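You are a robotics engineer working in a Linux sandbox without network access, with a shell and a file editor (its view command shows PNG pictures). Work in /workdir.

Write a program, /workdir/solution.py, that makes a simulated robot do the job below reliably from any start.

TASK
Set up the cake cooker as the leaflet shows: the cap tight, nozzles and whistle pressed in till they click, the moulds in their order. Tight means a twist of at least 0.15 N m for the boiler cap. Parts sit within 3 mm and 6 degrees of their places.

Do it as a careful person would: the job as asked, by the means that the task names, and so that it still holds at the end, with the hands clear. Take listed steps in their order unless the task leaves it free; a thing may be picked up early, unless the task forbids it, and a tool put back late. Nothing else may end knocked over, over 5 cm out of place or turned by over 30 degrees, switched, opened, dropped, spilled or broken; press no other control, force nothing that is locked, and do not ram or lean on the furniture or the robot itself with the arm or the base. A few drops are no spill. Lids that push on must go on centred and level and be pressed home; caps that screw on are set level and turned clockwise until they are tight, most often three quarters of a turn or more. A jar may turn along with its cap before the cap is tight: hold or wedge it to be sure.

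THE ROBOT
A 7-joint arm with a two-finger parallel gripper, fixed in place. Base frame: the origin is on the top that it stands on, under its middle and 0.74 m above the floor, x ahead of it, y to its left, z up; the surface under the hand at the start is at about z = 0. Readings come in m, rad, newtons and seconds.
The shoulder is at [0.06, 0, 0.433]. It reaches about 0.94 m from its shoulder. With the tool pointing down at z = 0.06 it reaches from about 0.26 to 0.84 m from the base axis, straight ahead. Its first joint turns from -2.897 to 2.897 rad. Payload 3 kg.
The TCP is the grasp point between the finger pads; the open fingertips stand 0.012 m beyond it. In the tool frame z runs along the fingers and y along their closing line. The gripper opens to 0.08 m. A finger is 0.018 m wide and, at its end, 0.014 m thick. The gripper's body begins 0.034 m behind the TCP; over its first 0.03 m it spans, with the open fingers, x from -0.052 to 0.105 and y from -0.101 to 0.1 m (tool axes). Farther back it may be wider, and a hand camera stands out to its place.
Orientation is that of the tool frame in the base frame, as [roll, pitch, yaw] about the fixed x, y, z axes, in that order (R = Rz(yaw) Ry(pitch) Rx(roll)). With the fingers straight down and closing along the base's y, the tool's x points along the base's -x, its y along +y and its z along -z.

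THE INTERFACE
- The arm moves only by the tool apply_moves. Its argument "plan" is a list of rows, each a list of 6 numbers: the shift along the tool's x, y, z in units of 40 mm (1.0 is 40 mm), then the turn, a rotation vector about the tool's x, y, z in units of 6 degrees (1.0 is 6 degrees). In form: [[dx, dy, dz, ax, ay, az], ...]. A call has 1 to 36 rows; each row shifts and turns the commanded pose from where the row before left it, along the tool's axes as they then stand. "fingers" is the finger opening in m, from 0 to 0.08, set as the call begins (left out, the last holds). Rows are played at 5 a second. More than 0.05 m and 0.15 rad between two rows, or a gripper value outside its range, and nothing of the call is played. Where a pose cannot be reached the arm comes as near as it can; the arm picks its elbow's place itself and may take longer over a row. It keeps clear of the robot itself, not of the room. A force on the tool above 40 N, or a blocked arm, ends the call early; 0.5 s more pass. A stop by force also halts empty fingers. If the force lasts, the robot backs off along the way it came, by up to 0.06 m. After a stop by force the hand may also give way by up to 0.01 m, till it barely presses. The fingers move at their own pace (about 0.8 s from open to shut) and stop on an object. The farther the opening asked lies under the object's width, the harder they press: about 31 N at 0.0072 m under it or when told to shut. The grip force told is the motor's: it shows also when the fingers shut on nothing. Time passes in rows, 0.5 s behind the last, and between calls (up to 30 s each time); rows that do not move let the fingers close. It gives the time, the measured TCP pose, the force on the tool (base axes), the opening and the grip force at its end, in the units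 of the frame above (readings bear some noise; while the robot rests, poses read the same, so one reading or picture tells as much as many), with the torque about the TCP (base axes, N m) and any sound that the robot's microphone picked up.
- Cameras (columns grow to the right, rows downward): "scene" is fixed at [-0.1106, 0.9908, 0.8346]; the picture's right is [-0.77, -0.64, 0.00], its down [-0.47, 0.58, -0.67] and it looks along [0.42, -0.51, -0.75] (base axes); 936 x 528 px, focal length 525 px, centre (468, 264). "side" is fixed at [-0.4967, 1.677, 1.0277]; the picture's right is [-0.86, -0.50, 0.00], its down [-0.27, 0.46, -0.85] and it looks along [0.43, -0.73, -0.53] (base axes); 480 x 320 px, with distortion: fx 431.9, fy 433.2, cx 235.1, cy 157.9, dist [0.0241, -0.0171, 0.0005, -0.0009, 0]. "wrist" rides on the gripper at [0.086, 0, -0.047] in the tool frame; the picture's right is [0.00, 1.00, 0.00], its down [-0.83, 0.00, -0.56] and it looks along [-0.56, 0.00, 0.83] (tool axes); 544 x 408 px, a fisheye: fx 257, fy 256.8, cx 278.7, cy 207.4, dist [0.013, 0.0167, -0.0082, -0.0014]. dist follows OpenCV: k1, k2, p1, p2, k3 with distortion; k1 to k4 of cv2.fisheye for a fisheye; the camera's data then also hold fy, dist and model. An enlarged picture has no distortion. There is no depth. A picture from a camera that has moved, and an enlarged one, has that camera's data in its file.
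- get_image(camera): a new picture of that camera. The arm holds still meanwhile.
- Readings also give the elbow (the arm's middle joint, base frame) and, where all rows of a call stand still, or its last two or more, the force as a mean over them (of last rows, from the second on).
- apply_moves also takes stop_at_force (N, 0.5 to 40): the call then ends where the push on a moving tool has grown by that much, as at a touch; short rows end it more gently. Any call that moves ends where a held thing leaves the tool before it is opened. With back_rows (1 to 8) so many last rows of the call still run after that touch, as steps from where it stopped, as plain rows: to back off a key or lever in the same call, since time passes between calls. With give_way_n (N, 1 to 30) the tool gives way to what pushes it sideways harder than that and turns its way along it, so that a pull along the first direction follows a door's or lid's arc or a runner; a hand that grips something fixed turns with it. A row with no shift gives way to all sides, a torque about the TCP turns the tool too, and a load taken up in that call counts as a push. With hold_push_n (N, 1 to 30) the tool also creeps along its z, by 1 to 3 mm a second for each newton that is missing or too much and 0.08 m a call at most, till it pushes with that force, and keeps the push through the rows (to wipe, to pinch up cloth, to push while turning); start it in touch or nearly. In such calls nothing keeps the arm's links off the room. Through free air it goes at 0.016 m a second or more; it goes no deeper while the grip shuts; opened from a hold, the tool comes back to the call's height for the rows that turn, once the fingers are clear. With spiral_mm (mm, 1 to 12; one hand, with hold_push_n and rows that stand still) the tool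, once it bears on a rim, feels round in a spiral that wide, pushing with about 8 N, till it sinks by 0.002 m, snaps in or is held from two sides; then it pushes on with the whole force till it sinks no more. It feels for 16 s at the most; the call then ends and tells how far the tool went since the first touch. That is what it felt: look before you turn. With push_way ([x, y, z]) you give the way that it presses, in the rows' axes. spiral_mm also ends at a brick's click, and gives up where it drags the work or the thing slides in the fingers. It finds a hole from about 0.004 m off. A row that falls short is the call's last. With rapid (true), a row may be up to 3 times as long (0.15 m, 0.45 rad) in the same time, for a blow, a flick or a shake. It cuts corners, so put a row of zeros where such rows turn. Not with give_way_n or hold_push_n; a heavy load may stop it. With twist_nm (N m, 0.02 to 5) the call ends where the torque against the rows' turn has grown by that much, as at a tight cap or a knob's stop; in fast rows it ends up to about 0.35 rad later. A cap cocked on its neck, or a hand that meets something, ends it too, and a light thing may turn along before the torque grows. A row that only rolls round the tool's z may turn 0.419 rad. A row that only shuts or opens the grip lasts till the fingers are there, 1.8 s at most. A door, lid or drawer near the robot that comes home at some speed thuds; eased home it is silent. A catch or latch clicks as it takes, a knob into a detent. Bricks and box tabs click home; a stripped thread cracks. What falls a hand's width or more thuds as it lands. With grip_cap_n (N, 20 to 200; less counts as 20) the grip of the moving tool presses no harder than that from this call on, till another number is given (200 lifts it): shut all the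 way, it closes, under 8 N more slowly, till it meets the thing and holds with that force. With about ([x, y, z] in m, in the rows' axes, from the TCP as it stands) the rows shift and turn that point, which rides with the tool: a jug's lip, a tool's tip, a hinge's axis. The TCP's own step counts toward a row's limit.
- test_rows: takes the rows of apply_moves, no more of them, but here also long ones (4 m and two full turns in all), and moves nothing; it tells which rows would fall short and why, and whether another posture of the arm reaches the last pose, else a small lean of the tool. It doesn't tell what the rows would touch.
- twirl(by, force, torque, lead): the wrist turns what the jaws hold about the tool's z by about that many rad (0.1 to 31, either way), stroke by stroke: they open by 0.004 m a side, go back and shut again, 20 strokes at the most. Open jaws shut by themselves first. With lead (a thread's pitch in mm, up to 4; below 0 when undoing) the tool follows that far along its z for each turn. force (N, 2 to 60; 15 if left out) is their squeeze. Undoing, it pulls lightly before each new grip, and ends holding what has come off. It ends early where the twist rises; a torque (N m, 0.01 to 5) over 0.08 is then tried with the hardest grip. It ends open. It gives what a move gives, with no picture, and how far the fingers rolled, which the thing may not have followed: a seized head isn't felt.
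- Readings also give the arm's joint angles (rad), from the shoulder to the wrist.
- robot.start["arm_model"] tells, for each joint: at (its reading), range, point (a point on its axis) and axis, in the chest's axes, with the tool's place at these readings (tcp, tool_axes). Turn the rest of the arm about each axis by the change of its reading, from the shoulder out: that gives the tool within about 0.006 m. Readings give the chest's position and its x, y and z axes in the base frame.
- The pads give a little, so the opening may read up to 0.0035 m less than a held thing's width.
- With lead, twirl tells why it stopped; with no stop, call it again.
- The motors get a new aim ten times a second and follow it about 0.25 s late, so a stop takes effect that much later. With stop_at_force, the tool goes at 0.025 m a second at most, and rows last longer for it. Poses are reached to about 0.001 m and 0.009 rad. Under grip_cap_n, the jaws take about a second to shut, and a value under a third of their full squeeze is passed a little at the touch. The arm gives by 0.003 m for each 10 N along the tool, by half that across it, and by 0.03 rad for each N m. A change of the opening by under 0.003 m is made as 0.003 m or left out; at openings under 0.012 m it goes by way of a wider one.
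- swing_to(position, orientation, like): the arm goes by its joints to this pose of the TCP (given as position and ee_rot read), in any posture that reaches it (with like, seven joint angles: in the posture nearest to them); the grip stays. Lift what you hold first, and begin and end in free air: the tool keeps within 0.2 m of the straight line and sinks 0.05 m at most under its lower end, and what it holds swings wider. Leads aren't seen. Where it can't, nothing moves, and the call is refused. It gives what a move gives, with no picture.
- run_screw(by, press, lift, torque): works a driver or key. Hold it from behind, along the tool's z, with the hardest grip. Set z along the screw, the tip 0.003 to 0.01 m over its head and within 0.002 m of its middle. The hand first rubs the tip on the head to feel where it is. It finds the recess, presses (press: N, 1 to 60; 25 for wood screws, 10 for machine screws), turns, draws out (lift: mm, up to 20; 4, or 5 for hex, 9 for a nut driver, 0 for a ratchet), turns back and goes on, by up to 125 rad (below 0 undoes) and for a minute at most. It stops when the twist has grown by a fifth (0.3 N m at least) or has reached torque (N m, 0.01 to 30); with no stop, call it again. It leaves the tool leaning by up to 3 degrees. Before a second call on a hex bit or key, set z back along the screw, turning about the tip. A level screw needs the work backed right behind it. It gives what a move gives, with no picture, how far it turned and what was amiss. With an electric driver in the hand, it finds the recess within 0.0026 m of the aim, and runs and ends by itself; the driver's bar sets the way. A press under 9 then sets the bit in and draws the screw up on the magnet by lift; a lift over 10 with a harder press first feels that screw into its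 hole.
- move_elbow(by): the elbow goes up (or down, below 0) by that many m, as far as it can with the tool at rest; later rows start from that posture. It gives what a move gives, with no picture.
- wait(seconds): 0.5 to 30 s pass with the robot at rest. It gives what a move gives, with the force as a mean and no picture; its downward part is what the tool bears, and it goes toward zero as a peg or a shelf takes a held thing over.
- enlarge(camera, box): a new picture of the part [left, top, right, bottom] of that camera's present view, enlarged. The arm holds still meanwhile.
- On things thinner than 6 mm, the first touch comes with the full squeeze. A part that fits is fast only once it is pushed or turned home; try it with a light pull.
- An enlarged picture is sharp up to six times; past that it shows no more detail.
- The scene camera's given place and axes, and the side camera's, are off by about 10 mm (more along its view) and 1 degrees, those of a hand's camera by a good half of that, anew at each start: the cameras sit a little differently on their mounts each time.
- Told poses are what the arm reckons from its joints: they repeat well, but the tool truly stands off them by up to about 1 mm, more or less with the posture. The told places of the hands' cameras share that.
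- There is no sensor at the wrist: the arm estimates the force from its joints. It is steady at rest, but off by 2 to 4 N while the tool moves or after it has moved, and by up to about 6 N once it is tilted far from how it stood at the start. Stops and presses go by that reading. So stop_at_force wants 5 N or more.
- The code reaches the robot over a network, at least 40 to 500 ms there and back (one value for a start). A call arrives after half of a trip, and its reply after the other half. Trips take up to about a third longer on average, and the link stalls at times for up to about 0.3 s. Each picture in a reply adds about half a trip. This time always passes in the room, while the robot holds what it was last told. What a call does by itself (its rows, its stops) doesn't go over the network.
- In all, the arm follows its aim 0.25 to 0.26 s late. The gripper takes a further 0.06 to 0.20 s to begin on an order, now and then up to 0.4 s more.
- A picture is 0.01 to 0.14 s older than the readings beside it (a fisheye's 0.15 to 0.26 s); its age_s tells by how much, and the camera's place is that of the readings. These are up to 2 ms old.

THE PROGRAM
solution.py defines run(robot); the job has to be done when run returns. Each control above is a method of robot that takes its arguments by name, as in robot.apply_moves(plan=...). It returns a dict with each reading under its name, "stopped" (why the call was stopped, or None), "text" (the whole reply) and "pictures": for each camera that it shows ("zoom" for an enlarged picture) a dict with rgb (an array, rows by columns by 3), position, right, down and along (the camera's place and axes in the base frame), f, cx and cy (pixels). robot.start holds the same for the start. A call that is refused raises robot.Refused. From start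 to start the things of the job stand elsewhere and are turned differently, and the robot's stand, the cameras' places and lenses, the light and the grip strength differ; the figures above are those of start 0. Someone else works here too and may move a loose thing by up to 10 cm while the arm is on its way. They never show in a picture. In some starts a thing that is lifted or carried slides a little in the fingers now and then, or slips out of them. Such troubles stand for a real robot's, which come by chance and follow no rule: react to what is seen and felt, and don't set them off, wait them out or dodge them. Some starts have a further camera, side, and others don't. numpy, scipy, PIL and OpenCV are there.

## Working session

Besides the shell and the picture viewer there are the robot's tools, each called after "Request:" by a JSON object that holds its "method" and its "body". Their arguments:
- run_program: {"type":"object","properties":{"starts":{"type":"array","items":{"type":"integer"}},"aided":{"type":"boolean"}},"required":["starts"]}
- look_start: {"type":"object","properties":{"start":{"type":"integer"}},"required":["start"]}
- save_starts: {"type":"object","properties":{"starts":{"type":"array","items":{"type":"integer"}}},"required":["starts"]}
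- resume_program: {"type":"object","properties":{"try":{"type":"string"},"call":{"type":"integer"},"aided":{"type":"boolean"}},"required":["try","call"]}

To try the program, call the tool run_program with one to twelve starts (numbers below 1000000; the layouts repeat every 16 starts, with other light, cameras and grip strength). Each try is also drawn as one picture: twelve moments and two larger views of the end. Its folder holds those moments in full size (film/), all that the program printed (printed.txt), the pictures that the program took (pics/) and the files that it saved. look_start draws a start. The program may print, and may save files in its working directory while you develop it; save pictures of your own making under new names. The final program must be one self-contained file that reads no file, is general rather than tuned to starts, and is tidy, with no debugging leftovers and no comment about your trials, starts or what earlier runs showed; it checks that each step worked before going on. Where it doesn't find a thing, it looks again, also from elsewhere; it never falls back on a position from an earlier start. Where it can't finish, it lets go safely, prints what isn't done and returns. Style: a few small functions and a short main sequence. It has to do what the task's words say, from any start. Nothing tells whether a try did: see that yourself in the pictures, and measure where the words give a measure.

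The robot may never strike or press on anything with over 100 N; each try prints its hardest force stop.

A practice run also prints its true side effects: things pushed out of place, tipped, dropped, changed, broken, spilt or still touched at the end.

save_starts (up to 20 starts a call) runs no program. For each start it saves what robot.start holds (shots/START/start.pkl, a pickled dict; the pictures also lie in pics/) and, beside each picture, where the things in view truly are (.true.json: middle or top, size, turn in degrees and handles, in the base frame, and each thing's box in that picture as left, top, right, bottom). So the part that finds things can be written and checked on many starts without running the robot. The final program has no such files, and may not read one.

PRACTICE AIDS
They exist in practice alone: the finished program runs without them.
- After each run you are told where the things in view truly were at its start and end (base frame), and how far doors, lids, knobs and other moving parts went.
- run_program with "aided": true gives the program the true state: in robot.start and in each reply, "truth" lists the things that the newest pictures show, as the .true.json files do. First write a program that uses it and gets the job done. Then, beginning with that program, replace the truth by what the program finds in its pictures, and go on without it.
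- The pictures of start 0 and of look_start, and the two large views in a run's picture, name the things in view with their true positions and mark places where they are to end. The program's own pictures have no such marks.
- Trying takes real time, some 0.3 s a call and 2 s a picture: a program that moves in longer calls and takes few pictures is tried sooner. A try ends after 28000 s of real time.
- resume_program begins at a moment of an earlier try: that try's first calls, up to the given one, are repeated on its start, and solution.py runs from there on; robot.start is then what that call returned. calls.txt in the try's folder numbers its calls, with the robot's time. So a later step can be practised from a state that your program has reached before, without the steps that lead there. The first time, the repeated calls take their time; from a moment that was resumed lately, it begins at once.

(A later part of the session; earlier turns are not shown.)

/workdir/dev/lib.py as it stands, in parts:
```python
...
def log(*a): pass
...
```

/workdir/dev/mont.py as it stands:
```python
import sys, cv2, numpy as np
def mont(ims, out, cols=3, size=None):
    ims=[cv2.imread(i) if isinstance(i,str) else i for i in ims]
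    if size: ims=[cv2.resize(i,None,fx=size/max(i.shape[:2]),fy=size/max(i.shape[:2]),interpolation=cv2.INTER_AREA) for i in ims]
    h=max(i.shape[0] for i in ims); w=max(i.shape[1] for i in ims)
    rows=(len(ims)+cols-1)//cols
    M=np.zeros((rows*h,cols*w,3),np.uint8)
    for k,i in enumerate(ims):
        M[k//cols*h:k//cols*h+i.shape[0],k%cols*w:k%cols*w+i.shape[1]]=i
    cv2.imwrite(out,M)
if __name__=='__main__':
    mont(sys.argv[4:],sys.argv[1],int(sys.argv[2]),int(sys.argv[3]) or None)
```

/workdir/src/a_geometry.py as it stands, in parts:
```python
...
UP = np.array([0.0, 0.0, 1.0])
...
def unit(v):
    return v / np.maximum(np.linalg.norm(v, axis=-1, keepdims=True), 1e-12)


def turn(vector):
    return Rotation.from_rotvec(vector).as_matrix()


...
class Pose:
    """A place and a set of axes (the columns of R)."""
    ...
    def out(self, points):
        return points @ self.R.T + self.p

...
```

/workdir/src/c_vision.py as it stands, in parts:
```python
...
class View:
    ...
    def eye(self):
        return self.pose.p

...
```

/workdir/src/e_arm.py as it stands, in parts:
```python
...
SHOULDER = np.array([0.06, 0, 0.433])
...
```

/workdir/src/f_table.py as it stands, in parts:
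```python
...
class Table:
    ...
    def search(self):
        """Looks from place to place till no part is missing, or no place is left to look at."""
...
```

```bash
cd /workdir && for s in 67 69 75 76; do echo == $s; grep -E 'stroke|examine cap|TROUBLE|verify|lowered|pressed' runs/017_start$s/log.txt | cut -c1-170 | head -70; done
```

```text
== 67
   examine cap [-1.55 -0.56 -0.57] tilt 0.0 0.0 belief 0.81
   examine cap [0.16 0.46 1.24] tilt 0.1 0.4 belief 0.81
   examine cap [ 0.31 -0.82 -0.35] tilt 0.3 0.2 belief 0.78
   lowered True [-0.   0.2 -0. ]
   examine cap [-0.   -0.66  0.45] tilt 0.0 1.1 belief 0.88
   stroke 5.0 [ 0.74  0.34  0.1   0.   -0.   -2.93] [ 0.74  0.34  0.1   0.   -0.   -1.36]
   stroke False False 0.25 0.01 0.0 
   stroke False False 0.5 0.02 0.1 
   stroke False False 0.75 0.04 0.1 
   stroke False False 1.0 0.02 0.0 
   stroke False False 1.25 0.02 0.1 
   stroke False False 1.5 -0.01 0.1 
   stroke False False 1.75 0.04 0.1 
   stroke False True 1.98 -0.23 0.1 
   stroke True False 2.01 0.23 0.0 
   stroke True False 2.04 0.31 0.1 
   lowered True [0.5 0.1 1.7]
   pressed [0.2 0.1 0.1] snap
   lowered True [0.5 0.1 0.3]
   lowered True [-0.3  0.5  7.6]
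   pressed [-0.   0.4 -0.3] snap
   lowered True [ 0.3  0.3 11.4]
   pressed [0.3 0.2 0.4] snap
   lowered True [ 0.1 -0.2 10.6]
   pressed [ 0.1 -0.4 -1.4] snap
   lowered True [-0.2  1.7  0.4]
   lowered True [-0.5 -0.   0.4]
   lowered True [0.1 0.6 1.1]
   lowered True [0.6 0.  1. ]
   lowered True [-0.4  0.2  0.9]
   lowered True [-0.1  0.3  0.9]
   verify pusher [ 0.3 -0.7  0.2] 0.3 0.56 2.55
   verify green mould [-2.1 -1.3 -2.8] 2.3 0.31 0.41
   verify pink mould [-0.5  0.5 -0.7] 0.6 0.59 0.37
   verify yellow mould [ 0.   3.6 -3.9] 4.4 0.31 0.42
   verify lid [ 0.4 -0.1  1. ] 0.4 0.88 3.0
   verify lid [-0.4 -0.7  1.2] 0.3 0.9 3.0
   verify lid [-0.1  0.1  1.6] 0.3 0.89 3.0
== 69
   examine cap [-0.38  0.45 -0.39] tilt 0.0 0.0 belief 0.92
   examine cap [0.53 0.   0.71] tilt 0.2 0.4 belief 0.81
   examine cap [ 0.03 -0.26 -0.27] tilt 0.3 0.4 belief 0.86
   lowered True [ 0.1 -0.3  0. ]
   examine cap [ 0.57 -0.32  0.58] tilt 0.0 0.7 belief 0.89
   stroke 5.0 [ 0.72  0.35  0.1   0.   -0.   -2.95] [ 0.72  0.35  0.1   0.   -0.   -1.38]
   stroke False False 0.25 0.11 0.0 
   stroke False False 0.5 0.04 0.1 
   stroke False False 0.75 0.01 0.0 
   stroke False True 0.91 0.02 0.0 
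   stroke True False 0.93 0.01 0.0 
   stroke True False 0.96 -0.02 0.1 
   stroke True False 0.99 0.03 0.0 
   stroke True False 1.02 -0.02 0.1 
   stroke False False 1.27 0.04 0.1 
   stroke False False 1.52 0.04 0.0 
   stroke False False 1.77 -0.01 0.1 
   stroke False True 1.99 -0.2 0.1 
   stroke True False 2.01 0.28 0.1 
   lowered True [0.6 0.2 1.8]
   pressed [0.1 0.3 0.4] snap
   lowered True [0.3 0.4 0.5]
   lowered True [0.1 0.2 6.4]
   pressed [ 0.1 -0.1  0.6] snap
   lowered True [ 0.  -0.1  7. ]
   pressed [ 0.4 -0.1  1.3] snap
   lowered True [0.1 0.2 9.2]
   pressed [ 0.4 -0.1  0.3] snap
   lowered True [-0.9  0.2  0.8]
   lowered True [0.1 0.1 0.4]
   lowered True [ 0.8 -0.   0.4]
   lowered True [-0.4  0.5  0.2]
   lowered True [-0.7  0.5  0.7]
   lowered True [0.8 0.1 0.6]
   verify pusher [ 0.6 -0.6  0.1] 0.1 0.76 2.6
   verify green mould [-0.4  0.5  1.3] 0.7 0.7 0.38
   verify pink mould [0.2 1.  0. ] 0.5 0.53 0.38
   verify yellow mould [0.8 0.6 0.3] 0.2 0.59 0.41
   verify lid [0.2 1.2 1.2] 0.5 0.87 3.0
   verify lid [-0.7  0.3  1.1] 0.2 0.9 3.0
   verify lid [ 0.4 -0.5  1.1] 0.4 0.9 3.0
== 75
   examine cap [-1.41  0.82 -0.88] tilt 0.0 0.0 belief 0.85
   examine cap [0.73 1.06 0.17] tilt 0.3 0.3 belief 0.82
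   examine cap [-0.2  -0.6  -0.12] tilt 0.2 0.4 belief 0.83
   lowered True [ 0.5  0.1 -0.4]
   examine cap [ 1.3  -0.23  0.74] tilt 0.0 1.2 belief 0.88
   stroke 5.0 [ 0.74  0.34  0.1   0.   -0.   -2.93] [ 0.74  0.34  0.1   0.   -0.   -1.36]
   stroke False False 0.25 0.05 0.0 
   stroke False True 0.43 -0.02 0.1 
   stroke True False 0.46 0.07 0.0 
   stroke True False 0.49 0.0 0.0 
   stroke True False 0.51 0.01 0.1 
   stroke True False 0.54 0.0 0.1 
   stroke False True 0.78 -0.02 0.0 
   stroke True False 0.81 -0.01 0.0 
   stroke True False 0.84 0.01 0.0 
   stroke True False 0.86 0.01 0.0 
   stroke True False 0.89 0.04 0.1 
   stroke False False 1.14 0.0 0.1 
   stroke False False 1.39 -0.01 0.1 
   stroke False False 1.64 0.0 0.1 
   stroke False False 1.89 0.02 0.0 
   stroke False True 1.96 -0.02 0.0 
   stroke True False 1.99 0.21 0.1 
   stroke True False 2.01 0.51 0.0 
   lowered True [0.3 0.4 1.3]
   pressed [0.1 0.  0. ] snap
   lowered True [0.1 0.1 0.1]
   lowered True [-0.   0.1 10.7]
   pressed [0.2 0.3 0.2] snap
   lowered True [-0.3  0.3 10.5]
   pressed [-0.8  0.  -0.3] snap
   lowered True [-0.1  0.3 10.4]
   pressed [-0.   0.4 -0.1] snap
   lowered True [-0.2 -0.2  0.1]
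   lowered True [-0.2  0.4  0.5]
   lowered True [ 0.3 -0.2  0.7]
   lowered True [-0.2  0.4  1.1]
   lowered True [0.4 0.8 1.1]
   lowered True [ 0.5 -0.1  0.3]
   verify pusher [ 0.3 -0.9  0.5] 0.3 0.59 2.58
   verify green mould [-0.8 -1.7 -2.4] 2.8 0.56 0.39
   verify pink mould [-0.7  0.1  0.4] 0.7 0.61 0.39
   verify yellow mould [-0.3 -0.9  0.8] 0.8 0.55 0.42
   verify lid [-0.5 -0.1  0.9] 0.5 0.86 3.0
   verify lid [ 0.3 -0.9  1.2] 0.5 0.84 3.0
   verify lid [0.3 0.  1.5] 0.6 0.82 3.0
== 76
   examine cap [-0.07  0.9  -1.06] tilt 0.0 0.0 belief 0.83
   examine cap [0.19 0.41 0.23] tilt 0.4 0.3 belief 0.83
   examine cap [-0.11 -0.11 -0.25] tilt 0.2 0.2 belief 0.81
   lowered True [-0.2  0.1 -0.4]
   examine cap [-0.77 -0.79  0.54] tilt 0.0 1.1 belief 0.87
   stroke 5.0 [-0.3   0.38  0.1   0.   -0.   -2.92] [-0.3   0.38  0.1   0.   -0.   -1.35]
   stroke False True 0.14 -0.02 0.1 
   stroke True False 0.16 -0.03 0.0 
   stroke True False 0.19 -0.03 0.0 
   stroke True False 0.22 0.13 0.1 
   stroke True False 0.25 -0.01 0.0 
   stroke False False 0.5 0.02 0.0 
   stroke False False 0.75 0.04 0.2 
   stroke False False 1.0 0.11 0.1 
   stroke False False 1.25 -0.03 0.0 
   stroke False False 1.5 -0.08 0.0 
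   stroke False False 1.75 0.1 0.2 
   stroke False False 2.0 0.26 0.0 
   stroke False True 2.0 -0.34 0.0 
   stroke True False 2.03 0.25 0.0 
   stroke True False 2.06 0.31 0.0 
   lowered True [-0.4  0.3  1.4]
   pressed [0.  0.  0.2] snap
   lowered True [ 0.2  0.6 -0.3]
   lowered True [-0.1  0.1  7.4]
   pressed [-0.   0.1 -1.1] snap
   lowered True [ 0.  -0.3  8.9]
   pressed [-0.1 -0.4 -1.3] snap
   lowered True [-0.1  0.5  6.1]
   pressed [ 0.4  0.4 -0.6] snap
   lowered True [-0.3 -0.3  0.2]
   lowered True [-0.5  0.2 -0.2]
   TROUBLE the part isn't in the fingers as it should be [ 0.261 -0.219  0.062] t 666.9
   verify pusher [-0.2  1.4 -0.7] 0.3 0.82 1.39
   verify green mould [0.1 0.4 0.3] 0.4 0.52 0.12
   verify pink mould [-1.   0.9 -0.1] 0.4 0.83 1.18
   lowered True [-0.2  0.3 -0. ]
   lowered True [0.4 0.  0.5]
   lowered True [-0.2  0.2  0.8]
   lowered True [-0.2 -0.1  0.8]
   verify pusher [-0.3  0.  -0.1] 0.2 0.72 2.56
   verify green mould [-0.4  0.1 -0.1] 0.4 0.78 0.61
   verify pink mould [-0.8 -0.1 -0.3] 0.6 0.68 0.51
   verify yellow mould [ 0.3  0.3 -0.5] 0.1 0.62 0.43
   verify lid [-0.2 -0.3  0.9] 0.5 0.88 3.0
   verify lid [-0.2  0.2  0.9] 0.3 0.88 3.0
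   verify lid [-0.4  0.1  0.7] 0.2 0.92 3.0
```

View /workdir/runs/017_start66/film.png

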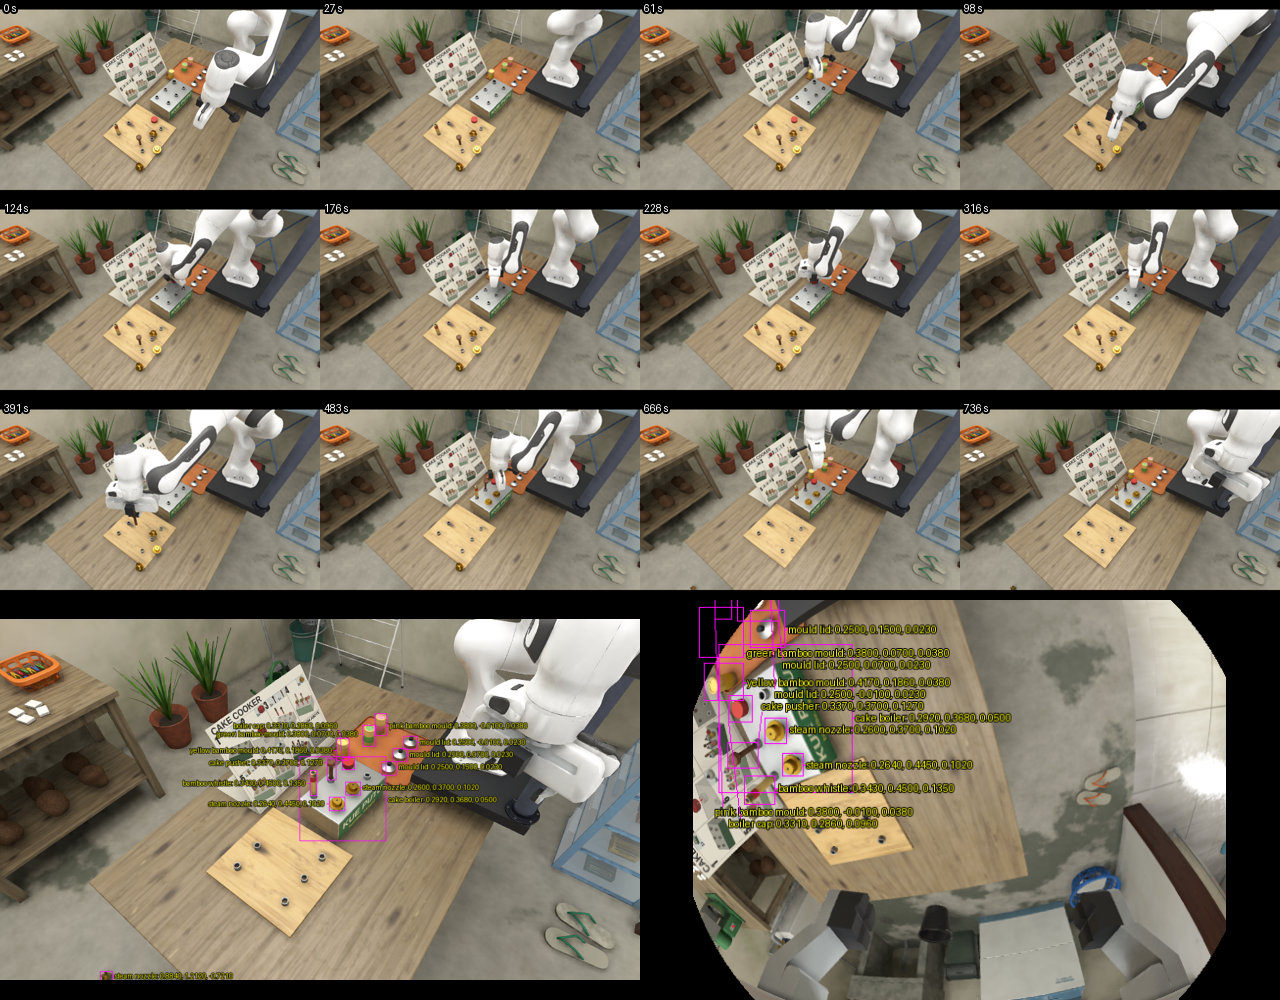

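```bash
cd /workdir && awk '/STEP nozzle t 477/,/held thing left/' runs/017_start66/log.txt | cut -c1-260; python3 - <<'E'
import pickle
d=pickle.load(open('/workdir/shots/2/start.pkl','rb'))
print(d.keys()); 
import pprint; pprint.pprint(d['arm_model'])
E
```

```text
   STEP nozzle t 477.6 cpu 29
   plan nozzle True 3.68 [ 1.42  0.81  0.02 -0.11 -0.46 -3.21] [ 1.22  0.73  0.03 -0.13 -0.7  -2.81] best 3.68
      . t=482.3 n=3 {'fingers': 0.0534} p=[0.2599, 0.3701, 0.1753] F=[0.8, 1.4, 0.4] T=[-0.12, 0.21, -0.1] w=0.053 q=[2.1, 0.3, -0.9, 2.6, 0.7, 0.4, -0.2] 
      . t=483.4 n=2  p=[0.2598, 0.3704, 0.1987] F=[0.2, 0.8, -0.8] T=[0.01, 0.0, -0.2] w=0.053 q=[2.2, 0.3, -1.0, 2.6, 0.6, 0.4, -0.1] 
      . t=490.7 n=33  p=[0.1806, 0.7981, 0.1976] F=[1.3, 1.7, -0.3] T=[-0.3, 0.04, -0.23] w=0.053 q=[1.5, 0.9, -0.0, 1.4, -0.2, 0.4, -3.0] 
      . t=492.2 n=4  p=[0.1804, 0.797, 0.0883] F=[0.5, 1.5, -0.8] T=[-0.21, 0.15, -0.1] w=0.053 q=[1.5, 1.2, -0.1, 1.2, -0.2, 0.3, -3.0] 
   dump 33 examine
   examine nozzle [-0.41  0.35  0.06] tilt 49.4 48.0 belief 0.82
      . t=493.6 n=2  p=[0.1798, 0.7991, 0.0483] F=[0.9, 2.0, 0.6] T=[-0.29, 0.17, -0.32] w=0.053 q=[1.5, 1.3, -0.1, 1.1, -0.2, 0.2, -3.0] 
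      . t=494.9 n=3  p=[0.1795, 0.7978, 0.0484] F=[0.1, 2.3, -0.7] T=[-0.28, 0.11, -0.29] w=0.053 q=[1.5, 1.3, -0.1, 1.2, -0.2, 0.2, -3.0] 
      . t=497.0 n=6 {'stop_at_force': 8} p=[0.183, 0.7978, 0.0231] F=[1.6, 2.5, 0.3] T=[-0.45, 0.2, -0.15] w=0.053 q=[1.5, 1.4, -0.1, 1.1, -0.2, 0.2, -3.0] 
      . t=498.2 n=3  p=[0.1825, 0.7973, 0.0234] F=[-0.1, 2.2, -0.5] T=[-0.32, -0.09, -0.31] w=0.053 q=[1.5, 1.4, -0.1, 1.1, -0.2, 0.2, -3.0] 
      . t=499.9 n=3 {'fingers': 0.0} p=[0.1825, 0.7973, 0.0233] F=[-0.2, 2.5, -0.4] T=[-0.33, -0.1, -0.32] w=0.0429 q=[1.5, 1.4, -0.1, 1.1, -0.2, 0.2, -3.0] 
      . t=501.2 n=3  p=[0.1818, 0.7969, 0.0525] F=[0.7, 2.4, -0.8] T=[-0.37, 0.01, -0.22] w=0.0429 q=[1.5, 1.3, -0.1, 1.2, -0.2, 0.2, -3.0] 
      . t=502.8 n=4  p=[0.1815, 0.7975, 0.1442] F=[0.5, 2.4, -0.7] T=[-0.26, 0.03, -0.21] w=0.0429 q=[1.5, 1.1, -0.1, 1.4, -0.2, 0.3, -3.0] 
      . t=504.6 n=6  p=[0.308, 0.6851, 0.1428] F=[1.0, 2.6, -0.6] T=[-0.38, 0.09, -0.25] w=0.0429 q=[1.5, 0.9, -0.3, 1.8, -0.0, -0.3, -2.6] 
      . t=505.9 n=3  p=[0.3074, 0.6849, 0.0657] F=[0.5, 1.6, -1.6] T=[-0.18, -0.02, -0.17] w=0.0429 q=[1.5, 1.1, -0.3, 1.7, -0.0, -0.3, -2.6] 
      . t=509.3 n=14 {'stop_at_force': 6} p=[0.3066, 0.688, 0.0358] F=[1.2, 0.8, -1.7] T=[-0.06, 0.01, -0.26] w=0.0429 q=[1.5, 1.2, -0.3, 1.6, -0.0, -0.4, -2.5] {'stopped': 'stopped in row 14: the arm was blocked (forearm on something outside);'}
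   TROUBLE stopped in row 14: the arm was blocked (forearm on something outside); the commanded pose is now the measured one [0.307 0.688 0.036] t 509.3
      . t=510.4 n=2  p=[0.3067, 0.6879, 0.0358] F=[1.2, 1.3, -1.2] T=[-0.12, 0.03, -0.26] w=0.0429 q=[1.5, 1.2, -0.3, 1.6, -0.0, -0.4, -2.5] 
      . t=511.9 n=4  p=[0.3068, 0.688, 0.1423] F=[0.2, 0.4, -1.8] T=[-0.33, 0.04, -0.3] w=0.0429 q=[1.5, 0.9, -0.3, 1.8, -0.1, -0.3, -2.5] 
      . t=513.8 n=6  p=[0.1833, 0.7976, 0.1441] F=[0.6, 1.3, -0.2] T=[-0.11, 0.06, -0.27] w=0.0429 q=[1.4, 1.1, -0.0, 1.3, -0.3, 0.3, -2.9] 
      . t=515.1 n=3  p=[0.1822, 0.7972, 0.0585] F=[0.0, 1.8, -1.1] T=[-0.21, -0.13, -0.23] w=0.0429 q=[1.4, 1.3, -0.0, 1.2, -0.3, 0.2, -2.9] 
      . t=518.6 n=14 {'stop_at_force': 6} p=[0.1831, 0.7983, 0.0238] F=[0.0, 1.8, 1.3] T=[-0.36, -0.07, -0.39] w=0.0429 q=[1.4, 1.4, -0.0, 1.1, -0.3, 0.2, -2.9] {'stopped': 'stopped in row 14: the force on the tool changed by as much as was ask'}
      . t=520.1 n=3 {'fingers': 0.0529} p=[0.1823, 0.7976, 0.0238] F=[0.5, 2.1, -0.1] T=[-0.39, 0.02, -0.3] w=0.0528 q=[1.4, 1.4, -0.0, 1.1, -0.3, 0.2, -2.9] 
      . t=521.4 n=3  p=[0.179, 0.7977, 0.0833] F=[-0.1, 1.3, -0.6] T=[-0.09, 0.07, -0.21] w=0.0528 q=[1.4, 1.2, -0.0, 1.2, -0.4, 0.2, -2.9] 
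   look about [0.307 0.688 0.036]
      . t=522.9 n=3 {'fingers': 0.08} p=[0.1789, 0.7975, 0.0833] F=[0.5, 1.9, -1.3] T=[-0.1, 0.09, -0.21] w=0.0798 q=[1.4, 1.2, -0.0, 1.2, -0.4, 0.2, -2.9] 
      . t=524.5 n=3  p=[0.1795, 0.7976, 0.142] F=[-0.4, 0.7, -0.3] T=[-0.22, -0.04, -0.12] w=0.0798 q=[1.4, 1.1, 0.0, 1.3, -0.4, 0.3, -2.9] 
      . t=526.6 n=7  p=[0.297, 0.6593, 0.2475] F=[-0.8, 1.2, 0.8] T=[-0.3, -0.01, -0.23] w=0.0798 q=[1.1, 0.6, 0.1, 1.7, -0.1, 0.6, -2.9] 
      . t=532.0 n=21  p=[0.3003, 0.6577, 0.2467] F=[1.6, 1.4, 1.6] T=[-0.22, 0.32, -0.04] w=0.0798 q=[1.5, 0.6, -0.3, 1.7, 0.2, 0.7, -1.0] 
      . t=536.5 n=16  p=[0.2903, 0.6605, 0.2469] F=[-0.8, 0.7, 0.9] T=[-0.27, 0.04, -0.14] w=0.0798 q=[1.8, 0.7, -0.6, 1.7, 0.6, 0.8, 0.8] 
   verify pusher [0. 0. 0.] 0.0 0.0 0.0
   dump 34 stock
   found nozzle [0.1843 0.8022 0.0177] 46 0.62 False
   STEP nozzle t 536.5 cpu 35
   plan nozzle False 7.09 [ 1.42  0.82  0.03 -0.11 -0.25 -3.2 ] [ 0.99  0.35  0.12 -0.94 -0.47 -2.03] best 6.65
      . t=543.1 n=3 {'fingers': 0.0382} p=[0.2904, 0.6604, 0.2469] F=[-0.5, 0.6, 0.7] T=[-0.26, 0.07, -0.15] w=0.0377 q=[1.8, 0.7, -0.6, 1.7, 0.6, 0.8, 0.8] 
      . t=551.1 n=37  p=[0.1814, 0.8118, 0.1387] F=[-0.1, 0.2, -0.8] T=[-0.09, 0.03, -0.23] w=0.0377 q=[1.3, 1.2, 0.2, 1.0, -0.4, 0.7, -3.0] 
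      . t=552.0 n=37  p=[0.1812, 0.8119, 0.1387] F=[-0.3, 0.4, -0.8] T=[-0.1, 0.03, -0.21] w=0.0377 q=[1.3, 1.2, 0.2, 1.0, -0.4, 0.7, -3.0] 
      . t=553.1 n=2  p=[0.1803, 0.8109, 0.0951] F=[0.1, 1.0, 0.1] T=[-0.13, 0.2, -0.13] w=0.0377 q=[1.3, 1.3, 0.2, 0.9, -0.4, 0.7, -3.0] 
   dump 35 examine
   examine nozzle [ 0.06  0.27 -0.57] tilt 46.2 44.8 belief 0.83
      . t=554.6 n=2  p=[0.1808, 0.8116, 0.0555] F=[0.1, 0.4, -1.8] T=[-0.19, -0.03, -0.26] w=0.0377 q=[1.3, 1.4, 0.2, 0.8, -0.4, 0.7, -3.0] 
      . t=555.9 n=3  p=[0.1803, 0.8112, 0.0554] F=[-0.4, 2.3, 0.2] T=[-0.45, -0.07, -0.36] w=0.0377 q=[1.3, 1.4, 0.2, 0.8, -0.4, 0.7, -3.0] 
      . t=557.7 n=6 {'stop_at_force': 8} p=[0.1827, 0.8113, 0.0313] F=[1.3, 2.4, -0.6] T=[-0.42, 0.21, -0.19] w=0.0377 q=[1.4, 1.6, 0.2, 0.6, -0.4, 0.7, -3.0] 
      . t=559.0 n=3  p=[0.1846, 0.8104, 0.0298] F=[0.0, 1.2, -0.3] T=[-0.33, 0.13, -0.04] w=0.0377 q=[1.4, 1.6, 0.2, 0.6, -0.4, 0.7, -3.0] 
      . t=560.3 n=3  p=[0.184, 0.8107, 0.0301] F=[0.7, 1.6, -1.6] T=[-0.28, 0.09, -0.18] w=0.0377 q=[1.4, 1.5, 0.2, 0.6, -0.4, 0.7, -3.0] 
      . t=561.8 n=3 {'fingers': 0.0} p=[0.1829, 0.8113, 0.0305] F=[-0.9, 2.6, -0.3] T=[-0.39, -0.05, -0.23] w=0.027 q=[1.4, 1.6, 0.2, 0.6, -0.4, 0.7, -3.0] 
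      . t=563.4 n=4  p=[0.1839, 0.8106, 0.0602] F=[0.4, 0.6, -1.6] T=[-0.21, 0.03, -0.02] w=0.027 q=[1.3, 1.4, 0.2, 0.8, -0.4, 0.7, -3.0] 
      . t=565.1 n=4  p=[0.1833, 0.8108, 0.1688] F=[0.2, 2.1, 1.0] T=[-0.39, 0.08, -0.31] w=0.0 q=[1.3, 1.1, 0.2, 1.1, -0.4, 0.7, -3.0] {'stopped': 'stopped in row 4: the held thing left the tool; the commanded pose is ', 'heard': 'thud'}
dict_keys(['stopped', 'text', 't', 'position', 'ee_rot', 'wrist_force', 'torque', 'gripper_width', 'grip_force', 'joint angles', 'elbow', 'chest position', 'chest axes', 'pictures', 'arm_model'])
{'at': [1.47864, -0.02496, 0.10105, 2.30855, 0.00297, 0.858, 1.57725],
 'axis': [[0.0, 0.0, 1.0],
          [-0.9958, 0.092, 0.0],
          [-0.0023, -0.0249, 0.9997],
          [-1.0, -0.0089, -0.0025],
          [-0.0051, 0.7564, -0.654],
          [-1.0, -0.0069, -0.0002],
          [0.0002, -0.0002, -1.0]],
 'point': [[0.06, 0.0, 0.0],
           [0.06, 0.0, 0.0],
           [0.0593, -0.0079, 0.3159],
           [0.0585, 0.0746, 0.318],
           [0.0559, 0.419, 0.1292],
           [0.0559, 0.419, 0.1292],
           [0.0554, 0.507, 0.0222]],
 'range': [[-2.86234, 2.86234],
           [-1.72788, 1.72788],
           [-2.86234, 2.86234],
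           [0.10472, 3.03687],
           [-2.86234, 2.86234],
           [-0.57596, 3.12414],
           [-3.64774, 2.07694]],
 'slides': [False, False, False, False, False, False, False],
 'tcp': [0.0554, 0.507, -0.0778],
 'tool_axes': [[-1.0, -0.0005, -0.0002],
               [-0.0005, 1.0, -0.0002],
               [0.0002, -0.0002, -1.0]]}
```

```bash
cd /workdir && grep -l "left the tool" runs/*/log.txt runs/*/printed.txt 2>/dev/null; grep -h -B3 "left the tool" runs/01[0-7]*/log.txt | grep '^      \. ' | cut -c1-230; echo; awk '/STEP yellow/,/look about/' runs/017_start76/log.txt | head -24 | cut -c1-230
```

```text
runs/017_start66/log.txt
runs/014_start3/printed.txt
runs/017_start66/printed.txt
      . t=560.3 n=3  p=[0.184, 0.8107, 0.0301] F=[0.7, 1.6, -1.6] T=[-0.28, 0.09, -0.18] w=0.0377 q=[1.4, 1.5, 0.2, 0.6, -0.4, 0.7, -3.0] 
      . t=561.8 n=3 {'fingers': 0.0} p=[0.1829, 0.8113, 0.0305] F=[-0.9, 2.6, -0.3] T=[-0.39, -0.05, -0.23] w=0.027 q=[1.4, 1.6, 0.2, 0.6, -0.4, 0.7, -3.0] 
      . t=563.4 n=4  p=[0.1839, 0.8106, 0.0602] F=[0.4, 0.6, -1.6] T=[-0.21, 0.03, -0.02] w=0.027 q=[1.3, 1.4, 0.2, 0.8, -0.4, 0.7, -3.0] 
      . t=565.1 n=4  p=[0.1833, 0.8108, 0.1688] F=[0.2, 2.1, 1.0] T=[-0.39, 0.08, -0.31] w=0.0 q=[1.3, 1.1, 0.2, 1.1, -0.4, 0.7, -3.0] {'stopped': 'stopped in row 4: the held thing left the tool; the commanded pose is ', 'heard': 

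   STEP yellow mould t 643.3 cpu 27
   plan yellow mould False 0.08 [-0.83  0.3   0.06  0.13  0.11  0.86] [-0.45  0.32  0.16  0.14  0.11  0.89] best 0.08
      . t=646.6 n=3 {'fingers': 0.05} p=[0.3209, -0.0713, 0.2208] F=[-2.0, -1.5, 0.5] T=[0.21, -0.27, -0.03] w=0.0487 q=[1.7, 0.5, -2.0, 2.9, 0.9, 1.0, -3.0] 
      . t=653.3 n=29  p=[0.2618, -0.2203, 0.2089] F=[-1.6, 0.7, 0.2] T=[-0.03, -0.02, 0.13] w=0.0487 q=[1.0, 0.9, -1.6, 2.9, 1.3, 1.1, -0.1] 
      . t=654.8 n=3  p=[0.2614, -0.2197, 0.1258] F=[-0.7, 0.1, 0.4] T=[0.11, -0.09, 0.19] w=0.0487 q=[0.7, 0.9, -1.2, 2.8, 1.6, 1.0, -0.2] 
   dump 50 examine
   examine yellow mould [0.23 1.01 0.49] tilt 0.0 0.0 belief 0.83
      . t=656.8 n=2  p=[0.2616, -0.2184, 0.087] F=[-0.8, 0.1, -0.2] T=[0.13, -0.14, 0.06] w=0.0487 q=[0.6, 0.9, -1.0, 2.7, 1.7, 1.0, -0.3] 
      . t=658.3 n=3  p=[0.2619, -0.2195, 0.0867] F=[-1.5, 0.4, 1.0] T=[0.11, -0.21, 0.0] w=0.0487 q=[0.6, 0.9, -1.0, 2.7, 1.7, 0.9, -0.3] 
      . t=659.9 n=3  p=[0.2613, -0.2184, 0.0857] F=[-0.3, -0.5, 0.5] T=[0.06, -0.08, 0.15] w=0.0487 q=[0.6, 0.9, -1.0, 2.7, 1.7, 0.9, -0.3] 
      . t=661.4 n=3  p=[0.2619, -0.2186, 0.0868] F=[-0.7, 0.0, -0.4] T=[0.01, -0.01, 0.16] w=0.0487 q=[0.6, 0.9, -1.0, 2.7, 1.7, 1.0, -0.3] 
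      . t=663.5 n=6 {'stop_at_force': 8} p=[0.2622, -0.2193, 0.0614] F=[-0.3, 0.2, 0.3] T=[-0.08, -0.1, 0.24] w=0.0487 q=[0.5, 1.0, -1.0, 2.7, 1.8, 0.9, -0.3] 
      . t=665.0 n=3  p=[0.2615, -0.2189, 0.0616] F=[-0.8, 0.2, 0.4] T=[-0.08, -0.15, 0.22] w=0.0487 q=[0.5, 1.0, -1.0, 2.7, 1.8, 0.9, -0.3] 
      . t=666.9 n=3 {'fingers': 0.0} p=[0.2614, -0.219, 0.0615] F=[-0.8, 0.2, 0.5] T=[-0.09, -0.14, 0.22] w=0.0 q=[0.5, 1.0, -1.0, 2.7, 1.8, 0.9, -0.3] 
   TROUBLE the part isn't in the fingers as it should be [ 0.261 -0.219  0.062] t 666.9
      . t=668.1 n=2  p=[0.2614, -0.2189, 0.0615] F=[-0.9, 0.2, 0.4] T=[-0.08, -0.15, 0.22] w=0.0 q=[0.5, 1.0, -1.0, 2.7, 1.8, 0.9, -0.3] 
      . t=669.9 n=3 {'fingers': 0.01} p=[0.2614, -0.2189, 0.0615] F=[-0.8, 0.3, 0.4] T=[-0.09, -0.15, 0.22] w=0.0099 q=[0.5, 1.0, -1.0, 2.7, 1.8, 0.9, -0.3] 
      . t=671.3 n=3  p=[0.2618, -0.2183, 0.1217] F=[-1.0, -0.4, 0.8] T=[0.13, -0.22, 0.16] w=0.0099 q=[0.7, 0.9, -1.2, 2.8, 1.6, 1.0, -0.2] 
   look about [ 0.261 -0.219  0.062]
   STEP yellow mould t 688.7 cpu 29
   plan yellow mould False 0.06 [-1.04  0.31  0.06  0.08  0.16 -2.67] [-0.45  0.32  0.16  0.09  0.15 -2.6 ] best 0.06
      . t=693.6 n=3 {'fingers': 0.05} p=[0.3023, -0.2658, 0.2404] F=[-1.2, 0.4, 1.1] T=[-0.16, -0.17, 0.09] w=0.0499 q=[1.2, 0.2, -2.0, 2.7, 0.2, 0.8, -3.1] 
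      . t=695.6 n=5  p=[0.2196, -0.2702, 0.135] F=[-0.5, 0.4, -0.2] T=[0.07, 0.0, 0.21] w=0.0499 q=[1.2, -0.3, -2.4, 2.8, -0.5, 0.3, -2.4] 
      . t=697.0 n=2  p=[0.2184, -0.2699, 0.1259] F=[-0.3, 0.2, 0.1] T=[0.22, -0.02, 0.24] w=0.0499 q=[1.3, -0.3, -2.5, 2.8, -0.6, 0.3, -2.3] 
```

```bash
cd /workdir && cat > dev/fk.py <<'E'
exec(open('/workdir/dev/lib.py').read())
M=pickle.load(open('/workdir/shots/2/start.pkl','rb'))['arm_model']
def fk(q):
    T=Pose(np.zeros(3),np.eye(3)); pts=[]; axs=[]
    for a,p,q0,qi in zip(M['axis'],M['point'],M['at'],q):
        a,p=np.array(a),np.array(p); pts.append(T.out(p)+[0,0,0.433]); axs.append(T.R@a)
        R=turn(unit(a)*(qi-q0)); T=T@Pose(p-R@p,R)
    return np.array(pts),np.array(axs),T.out(np.array(M['tcp']))+[0,0,0.433],T.R@np.array(M['tool_axes']).T
E
python3 - <<'E'
exec(open('/workdir/dev/fk.py').read())
import re
np.set_printoptions(precision=3,suppress=True)
pts,axs,tcp,R=fk([1.5,1.2,-0.3,1.6,0,-0.4,-2.5]); print(tcp,'\nelbow',pts[3],'wrist',pts[4],'a6',axs[5],'a5',axs[4])
# how far the wrist centre is from its nominal side, over all logged moves
dev=[];ext=[]
for f in glob.glob('/workdir/runs/017_*/log.txt'):
    for l in open(f):
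        m=re.search(r'q=(\[.*?\])',l)
        if m:
            q=eval(m.group(1)); pts,axs,tcp,R=fk(q); z=R[:,2]; w7=tcp-0.207*z; d=unit(pts[4]-w7)
            inward=-unit((w7-SHOULDER)*[1,1,0]); n=unit(inward-z*(inward@z))
            dev.append((np.degrees(np.arctan2(np.cross(n,d)@-z,n@d)),axs[5]@np.cross(UP,-inward),axs[5][2],pts[4][2],np.degrees(np.arcsin(-axs[4][2]))))
dev=np.array(dev); print(len(dev)); print(np.percentile(dev,[0,1,5,25,50,75,95,99,100],axis=0))
print(np.percentile(dev[dev[:,3]<0.27],[0,1,5,25,50,75,95,99,100],axis=0))
E
```

```text
[0.297 0.71  0.069] 
elbow [0.107 0.321 0.474] wrist [0.235 0.512 0.156] a6 [-0.945  0.174 -0.275] a5 [ 0.317  0.297 -0.901]
2456
[[-79.298  -0.146  -0.573   0.147  24.59 ]
 [-63.806   0.369  -0.357   0.203  24.59 ]
 [-44.631   0.664  -0.234   0.242  37.981]
 [-24.715   0.89   -0.131   0.289  51.821]
 [-17.369   0.934  -0.019   0.312  64.674]
 [ -4.205   0.975   0.015   0.39   80.379]
 [ 15.987   1.      0.189   0.475  86.606]
 [ 50.244   1.      0.528   0.656  86.606]
 [ 95.778   1.      0.615   0.674  87.537]]
[[-67.47    0.507  -0.573   0.147  28.908]
 [-59.578   0.51   -0.51    0.155  34.515]
 [-45.223   0.661  -0.303   0.203  47.139]
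 [-23.406   0.886  -0.184   0.242  51.982]
 [-19.823   0.919  -0.155   0.249  56.924]
 [-11.999   0.947  -0.032   0.265  68.916]
 [ 12.438   0.983   0.245   0.27   77.194]
 [ 40.783   0.995   0.535   0.27   85.141]
 [ 58.971   0.998   0.573   0.27   85.491]]
```

```bash
cd /workdir && grep -n "blocked\|above 40\|44\." runs/017_start71/log.txt | grep TROUBLE | cut -c1-200; n=$(grep -n "TROUBLE.*\(blocked\|force\)" runs/017_start71/log.txt | head -1 | cut -d: -f1); sed -n "$((n-12)),$((n+3))p" runs/017_start71/log.txt | cut -c1-260; head -20 runs/017_start71/log.txt | grep -v '^      \.' ; grep -E "found|boiler \[0|board|tray|leaflet" runs/017_start71/log.txt | head -18; cat dev/t6.py
```

```text
1078:   TROUBLE stopped in row 2: the arm was blocked (hand on something outside); the commanded pose is now the measured one [0.332 0.522 0.029] t 1739.5
   STEP pusher t 1713.8 cpu 212
   plan nozzle True 1.02 [ 1.09  0.58  0.02  0.02 -0.04 -3.57] [ 1.09  0.58  0.03 -0.01 -0.04 -2.83] best 1.02
      . t=1723.7 n=3 {'fingers': 0.0534} p=[0.3226, 0.5197, 0.2463] F=[1.4, -1.1, 0.2] T=[0.03, 0.11, 0.03] w=0.0536 q=[2.1, 0.7, -1.1, 2.0, 0.8, 0.9, 0.7] 
      . t=1731.6 n=41  p=[0.3293, 0.5162, 0.1733] F=[2.1, -0.8, 0.8] T=[0.0, 0.15, 0.18] w=0.0536 q=[1.3, 0.5, -0.2, 2.1, 0.2, 0.5, -3.3] 
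      . t=1733.2 n=41  p=[0.3306, 0.516, 0.1734] F=[3.1, -0.9, 1.3] T=[0.1, 0.13, 0.22] w=0.0536 q=[1.1, 0.5, -0.0, 2.1, 0.1, 0.5, -3.6] 
      . t=1734.3 n=3  p=[0.3298, 0.5166, 0.0878] F=[2.7, -0.3, -0.1] T=[0.04, 0.23, 0.25] w=0.0536 q=[0.9, 0.7, 0.1, 2.0, -0.2, 0.4, -3.4] 
   dump 65 examine
   examine nozzle [ 0.27 -0.24 -0.38] tilt 35.3 34.9 belief 0.94
      . t=1735.6 n=2  p=[0.3296, 0.5167, 0.0478] F=[1.2, -1.3, -0.1] T=[0.22, 0.09, 0.31] w=0.0536 q=[0.9, 0.8, 0.1, 2.0, -0.3, 0.3, -3.4] 
      . t=1736.8 n=3  p=[0.3296, 0.5165, 0.0476] F=[1.1, -1.3, -0.1] T=[0.21, 0.08, 0.31] w=0.0536 q=[0.9, 0.8, 0.1, 2.0, -0.3, 0.3, -3.4] 
      . t=1738.6 n=6 {'stop_at_force': 8} p=[0.3325, 0.5206, 0.0285] F=[0.8, -0.5, 0.2] T=[-0.06, 0.04, 0.17] w=0.0536 q=[1.0, 0.9, 0.1, 2.0, -0.3, 0.2, -3.3] {'hardest press of base, trunk or arm so far': '38 N'}
      . t=1739.5 n=3  p=[0.3323, 0.5218, 0.0287] F=[0.9, -0.2, 1.0] T=[-0.08, 0.02, 0.23] w=0.0536 q=[1.0, 0.9, 0.1, 2.0, -0.3, 0.2, -3.3] {'stopped': 'stopped in row 2: the arm was blocked (hand on something outside); the', 'hardest press of base, trunk or ar
   TROUBLE stopped in row 2: the arm was blocked (hand on something outside); the commanded pose is now the measured one [0.332 0.522 0.029] t 1739.5
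      . t=1740.5 n=2  p=[0.3324, 0.5219, 0.0287] F=[0.9, -0.2, 1.0] T=[-0.08, 0.02, 0.23] w=0.0536 q=[1.0, 0.9, 0.1, 2.0, -0.3, 0.2, -3.3] {'hardest press of base, trunk or arm so far': '44 N'}
      . t=1741.8 n=3 {'fingers': 0.0636} p=[0.3322, 0.5219, 0.0291] F=[1.2, -0.5, 0.4] T=[-0.05, 0.09, 0.14] w=0.0636 q=[1.0, 0.9, 0.1, 2.0, -0.3, 0.2, -3.3] {'hardest press of base, trunk or arm so far': '44 N'}
      . t=1743.0 n=3  p=[0.3319, 0.5208, 0.0877] F=[1.9, -0.4, -0.5] T=[0.05, 0.23, 0.17] w=0.0636 q=[0.9, 0.7, 0.2, 2.0, -0.3, 0.3, -3.3] {'hardest press of base, trunk or arm so far': '44 N'}
   boiler [ 0.2682  0.3104 -0.    ] -89.8 0.61
   leaflet [ 0.4849  0.2851 -0.    ] -91.1 0.64
   board [ 0.3061  0.5995 -0.    ] -89.7 0.57
   tray [0.308 0.022 0.   ] -89.8 0.72
   leaflet [ 0.4849  0.2851 -0.    ] -91.1 0.64
   board [ 0.3061  0.5995 -0.    ] -89.7 0.57
   tray [0.308 0.022 0.   ] -89.8 0.72
   found nozzle [0.2124 0.6353 0.0241] 0 0.84 False
   found green mould [0.3796 0.0198 0.0386] 0 0.83 False
   found lid [ 0.2496 -0.06    0.0229] 0 0.82 False
   found cap [0.4319 0.5207 0.0184] 0 0.81 False
   found lid [0.25   0.0198 0.0234] 0 0.81 False
   found nozzle [0.1942 0.7093 0.0238] 0 0.81 False
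   found yellow mould [0.4075 0.3729 0.0341] 0 0.8 False
   found lid [0.2493 0.0993 0.0228] 0 0.79 False
   found whistle [0.3945 0.68   0.059 ] 0 0.73 False
   found pink mould [ 0.3797 -0.0599  0.039 ] 0 0.73 False
   found nozzle [0.1892 0.5325 0.0239] 36 0.67 False
   found pusher [0.5021 0.7018 0.0083] 81 0.49 False
   found pusher [0.5004 0.6969 0.0128] 86 0.52 True
   boiler [0.11 0.38 0.  ] 0.67
   found nozzle [0.3291 0.5195 0.0241] 36 0.75 True
# offline plan check with true places, no test_rows
exec(open('/workdir/dev/lib.py').read())
def log(*a): print('   ',*a)
class A:
    pose=from_polar(0.7,0.5,0.3,0,0,-0.8); spin=-0.8
    def reaches(s,p): return True
for s in map(int,sys.argv[1:]):
    T=true_things([json.load(open(g))['things'] for g in glob.glob(f'/workdir/shots/{s}/pics/*.true.json')])
    F=[t for t in T if t.kind in FURNISHINGS]; P=[t for t in T if t.kind in SHAPES]; b=[t for t in F if t.kind=='boiler'][0]
    print(s,[t.kind for t in F])
    for st in STEPS:
        p=min([p for p in P if p.kind==st.kind],key=lambda p:np.linalg.norm(p.middle-b.middle)); P.remove(p)
        goal=Pose(b.pose.out(np.r_[st.place,st.height]*MM),np.eye(3)); t0=time.time()
        r=plan_transfer(A(),p,[goal],F+P)
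        if r is None: print('   NO',st.kind)
        F.append(p.at(goal))
    print(round(time.time()-t0,1))
```

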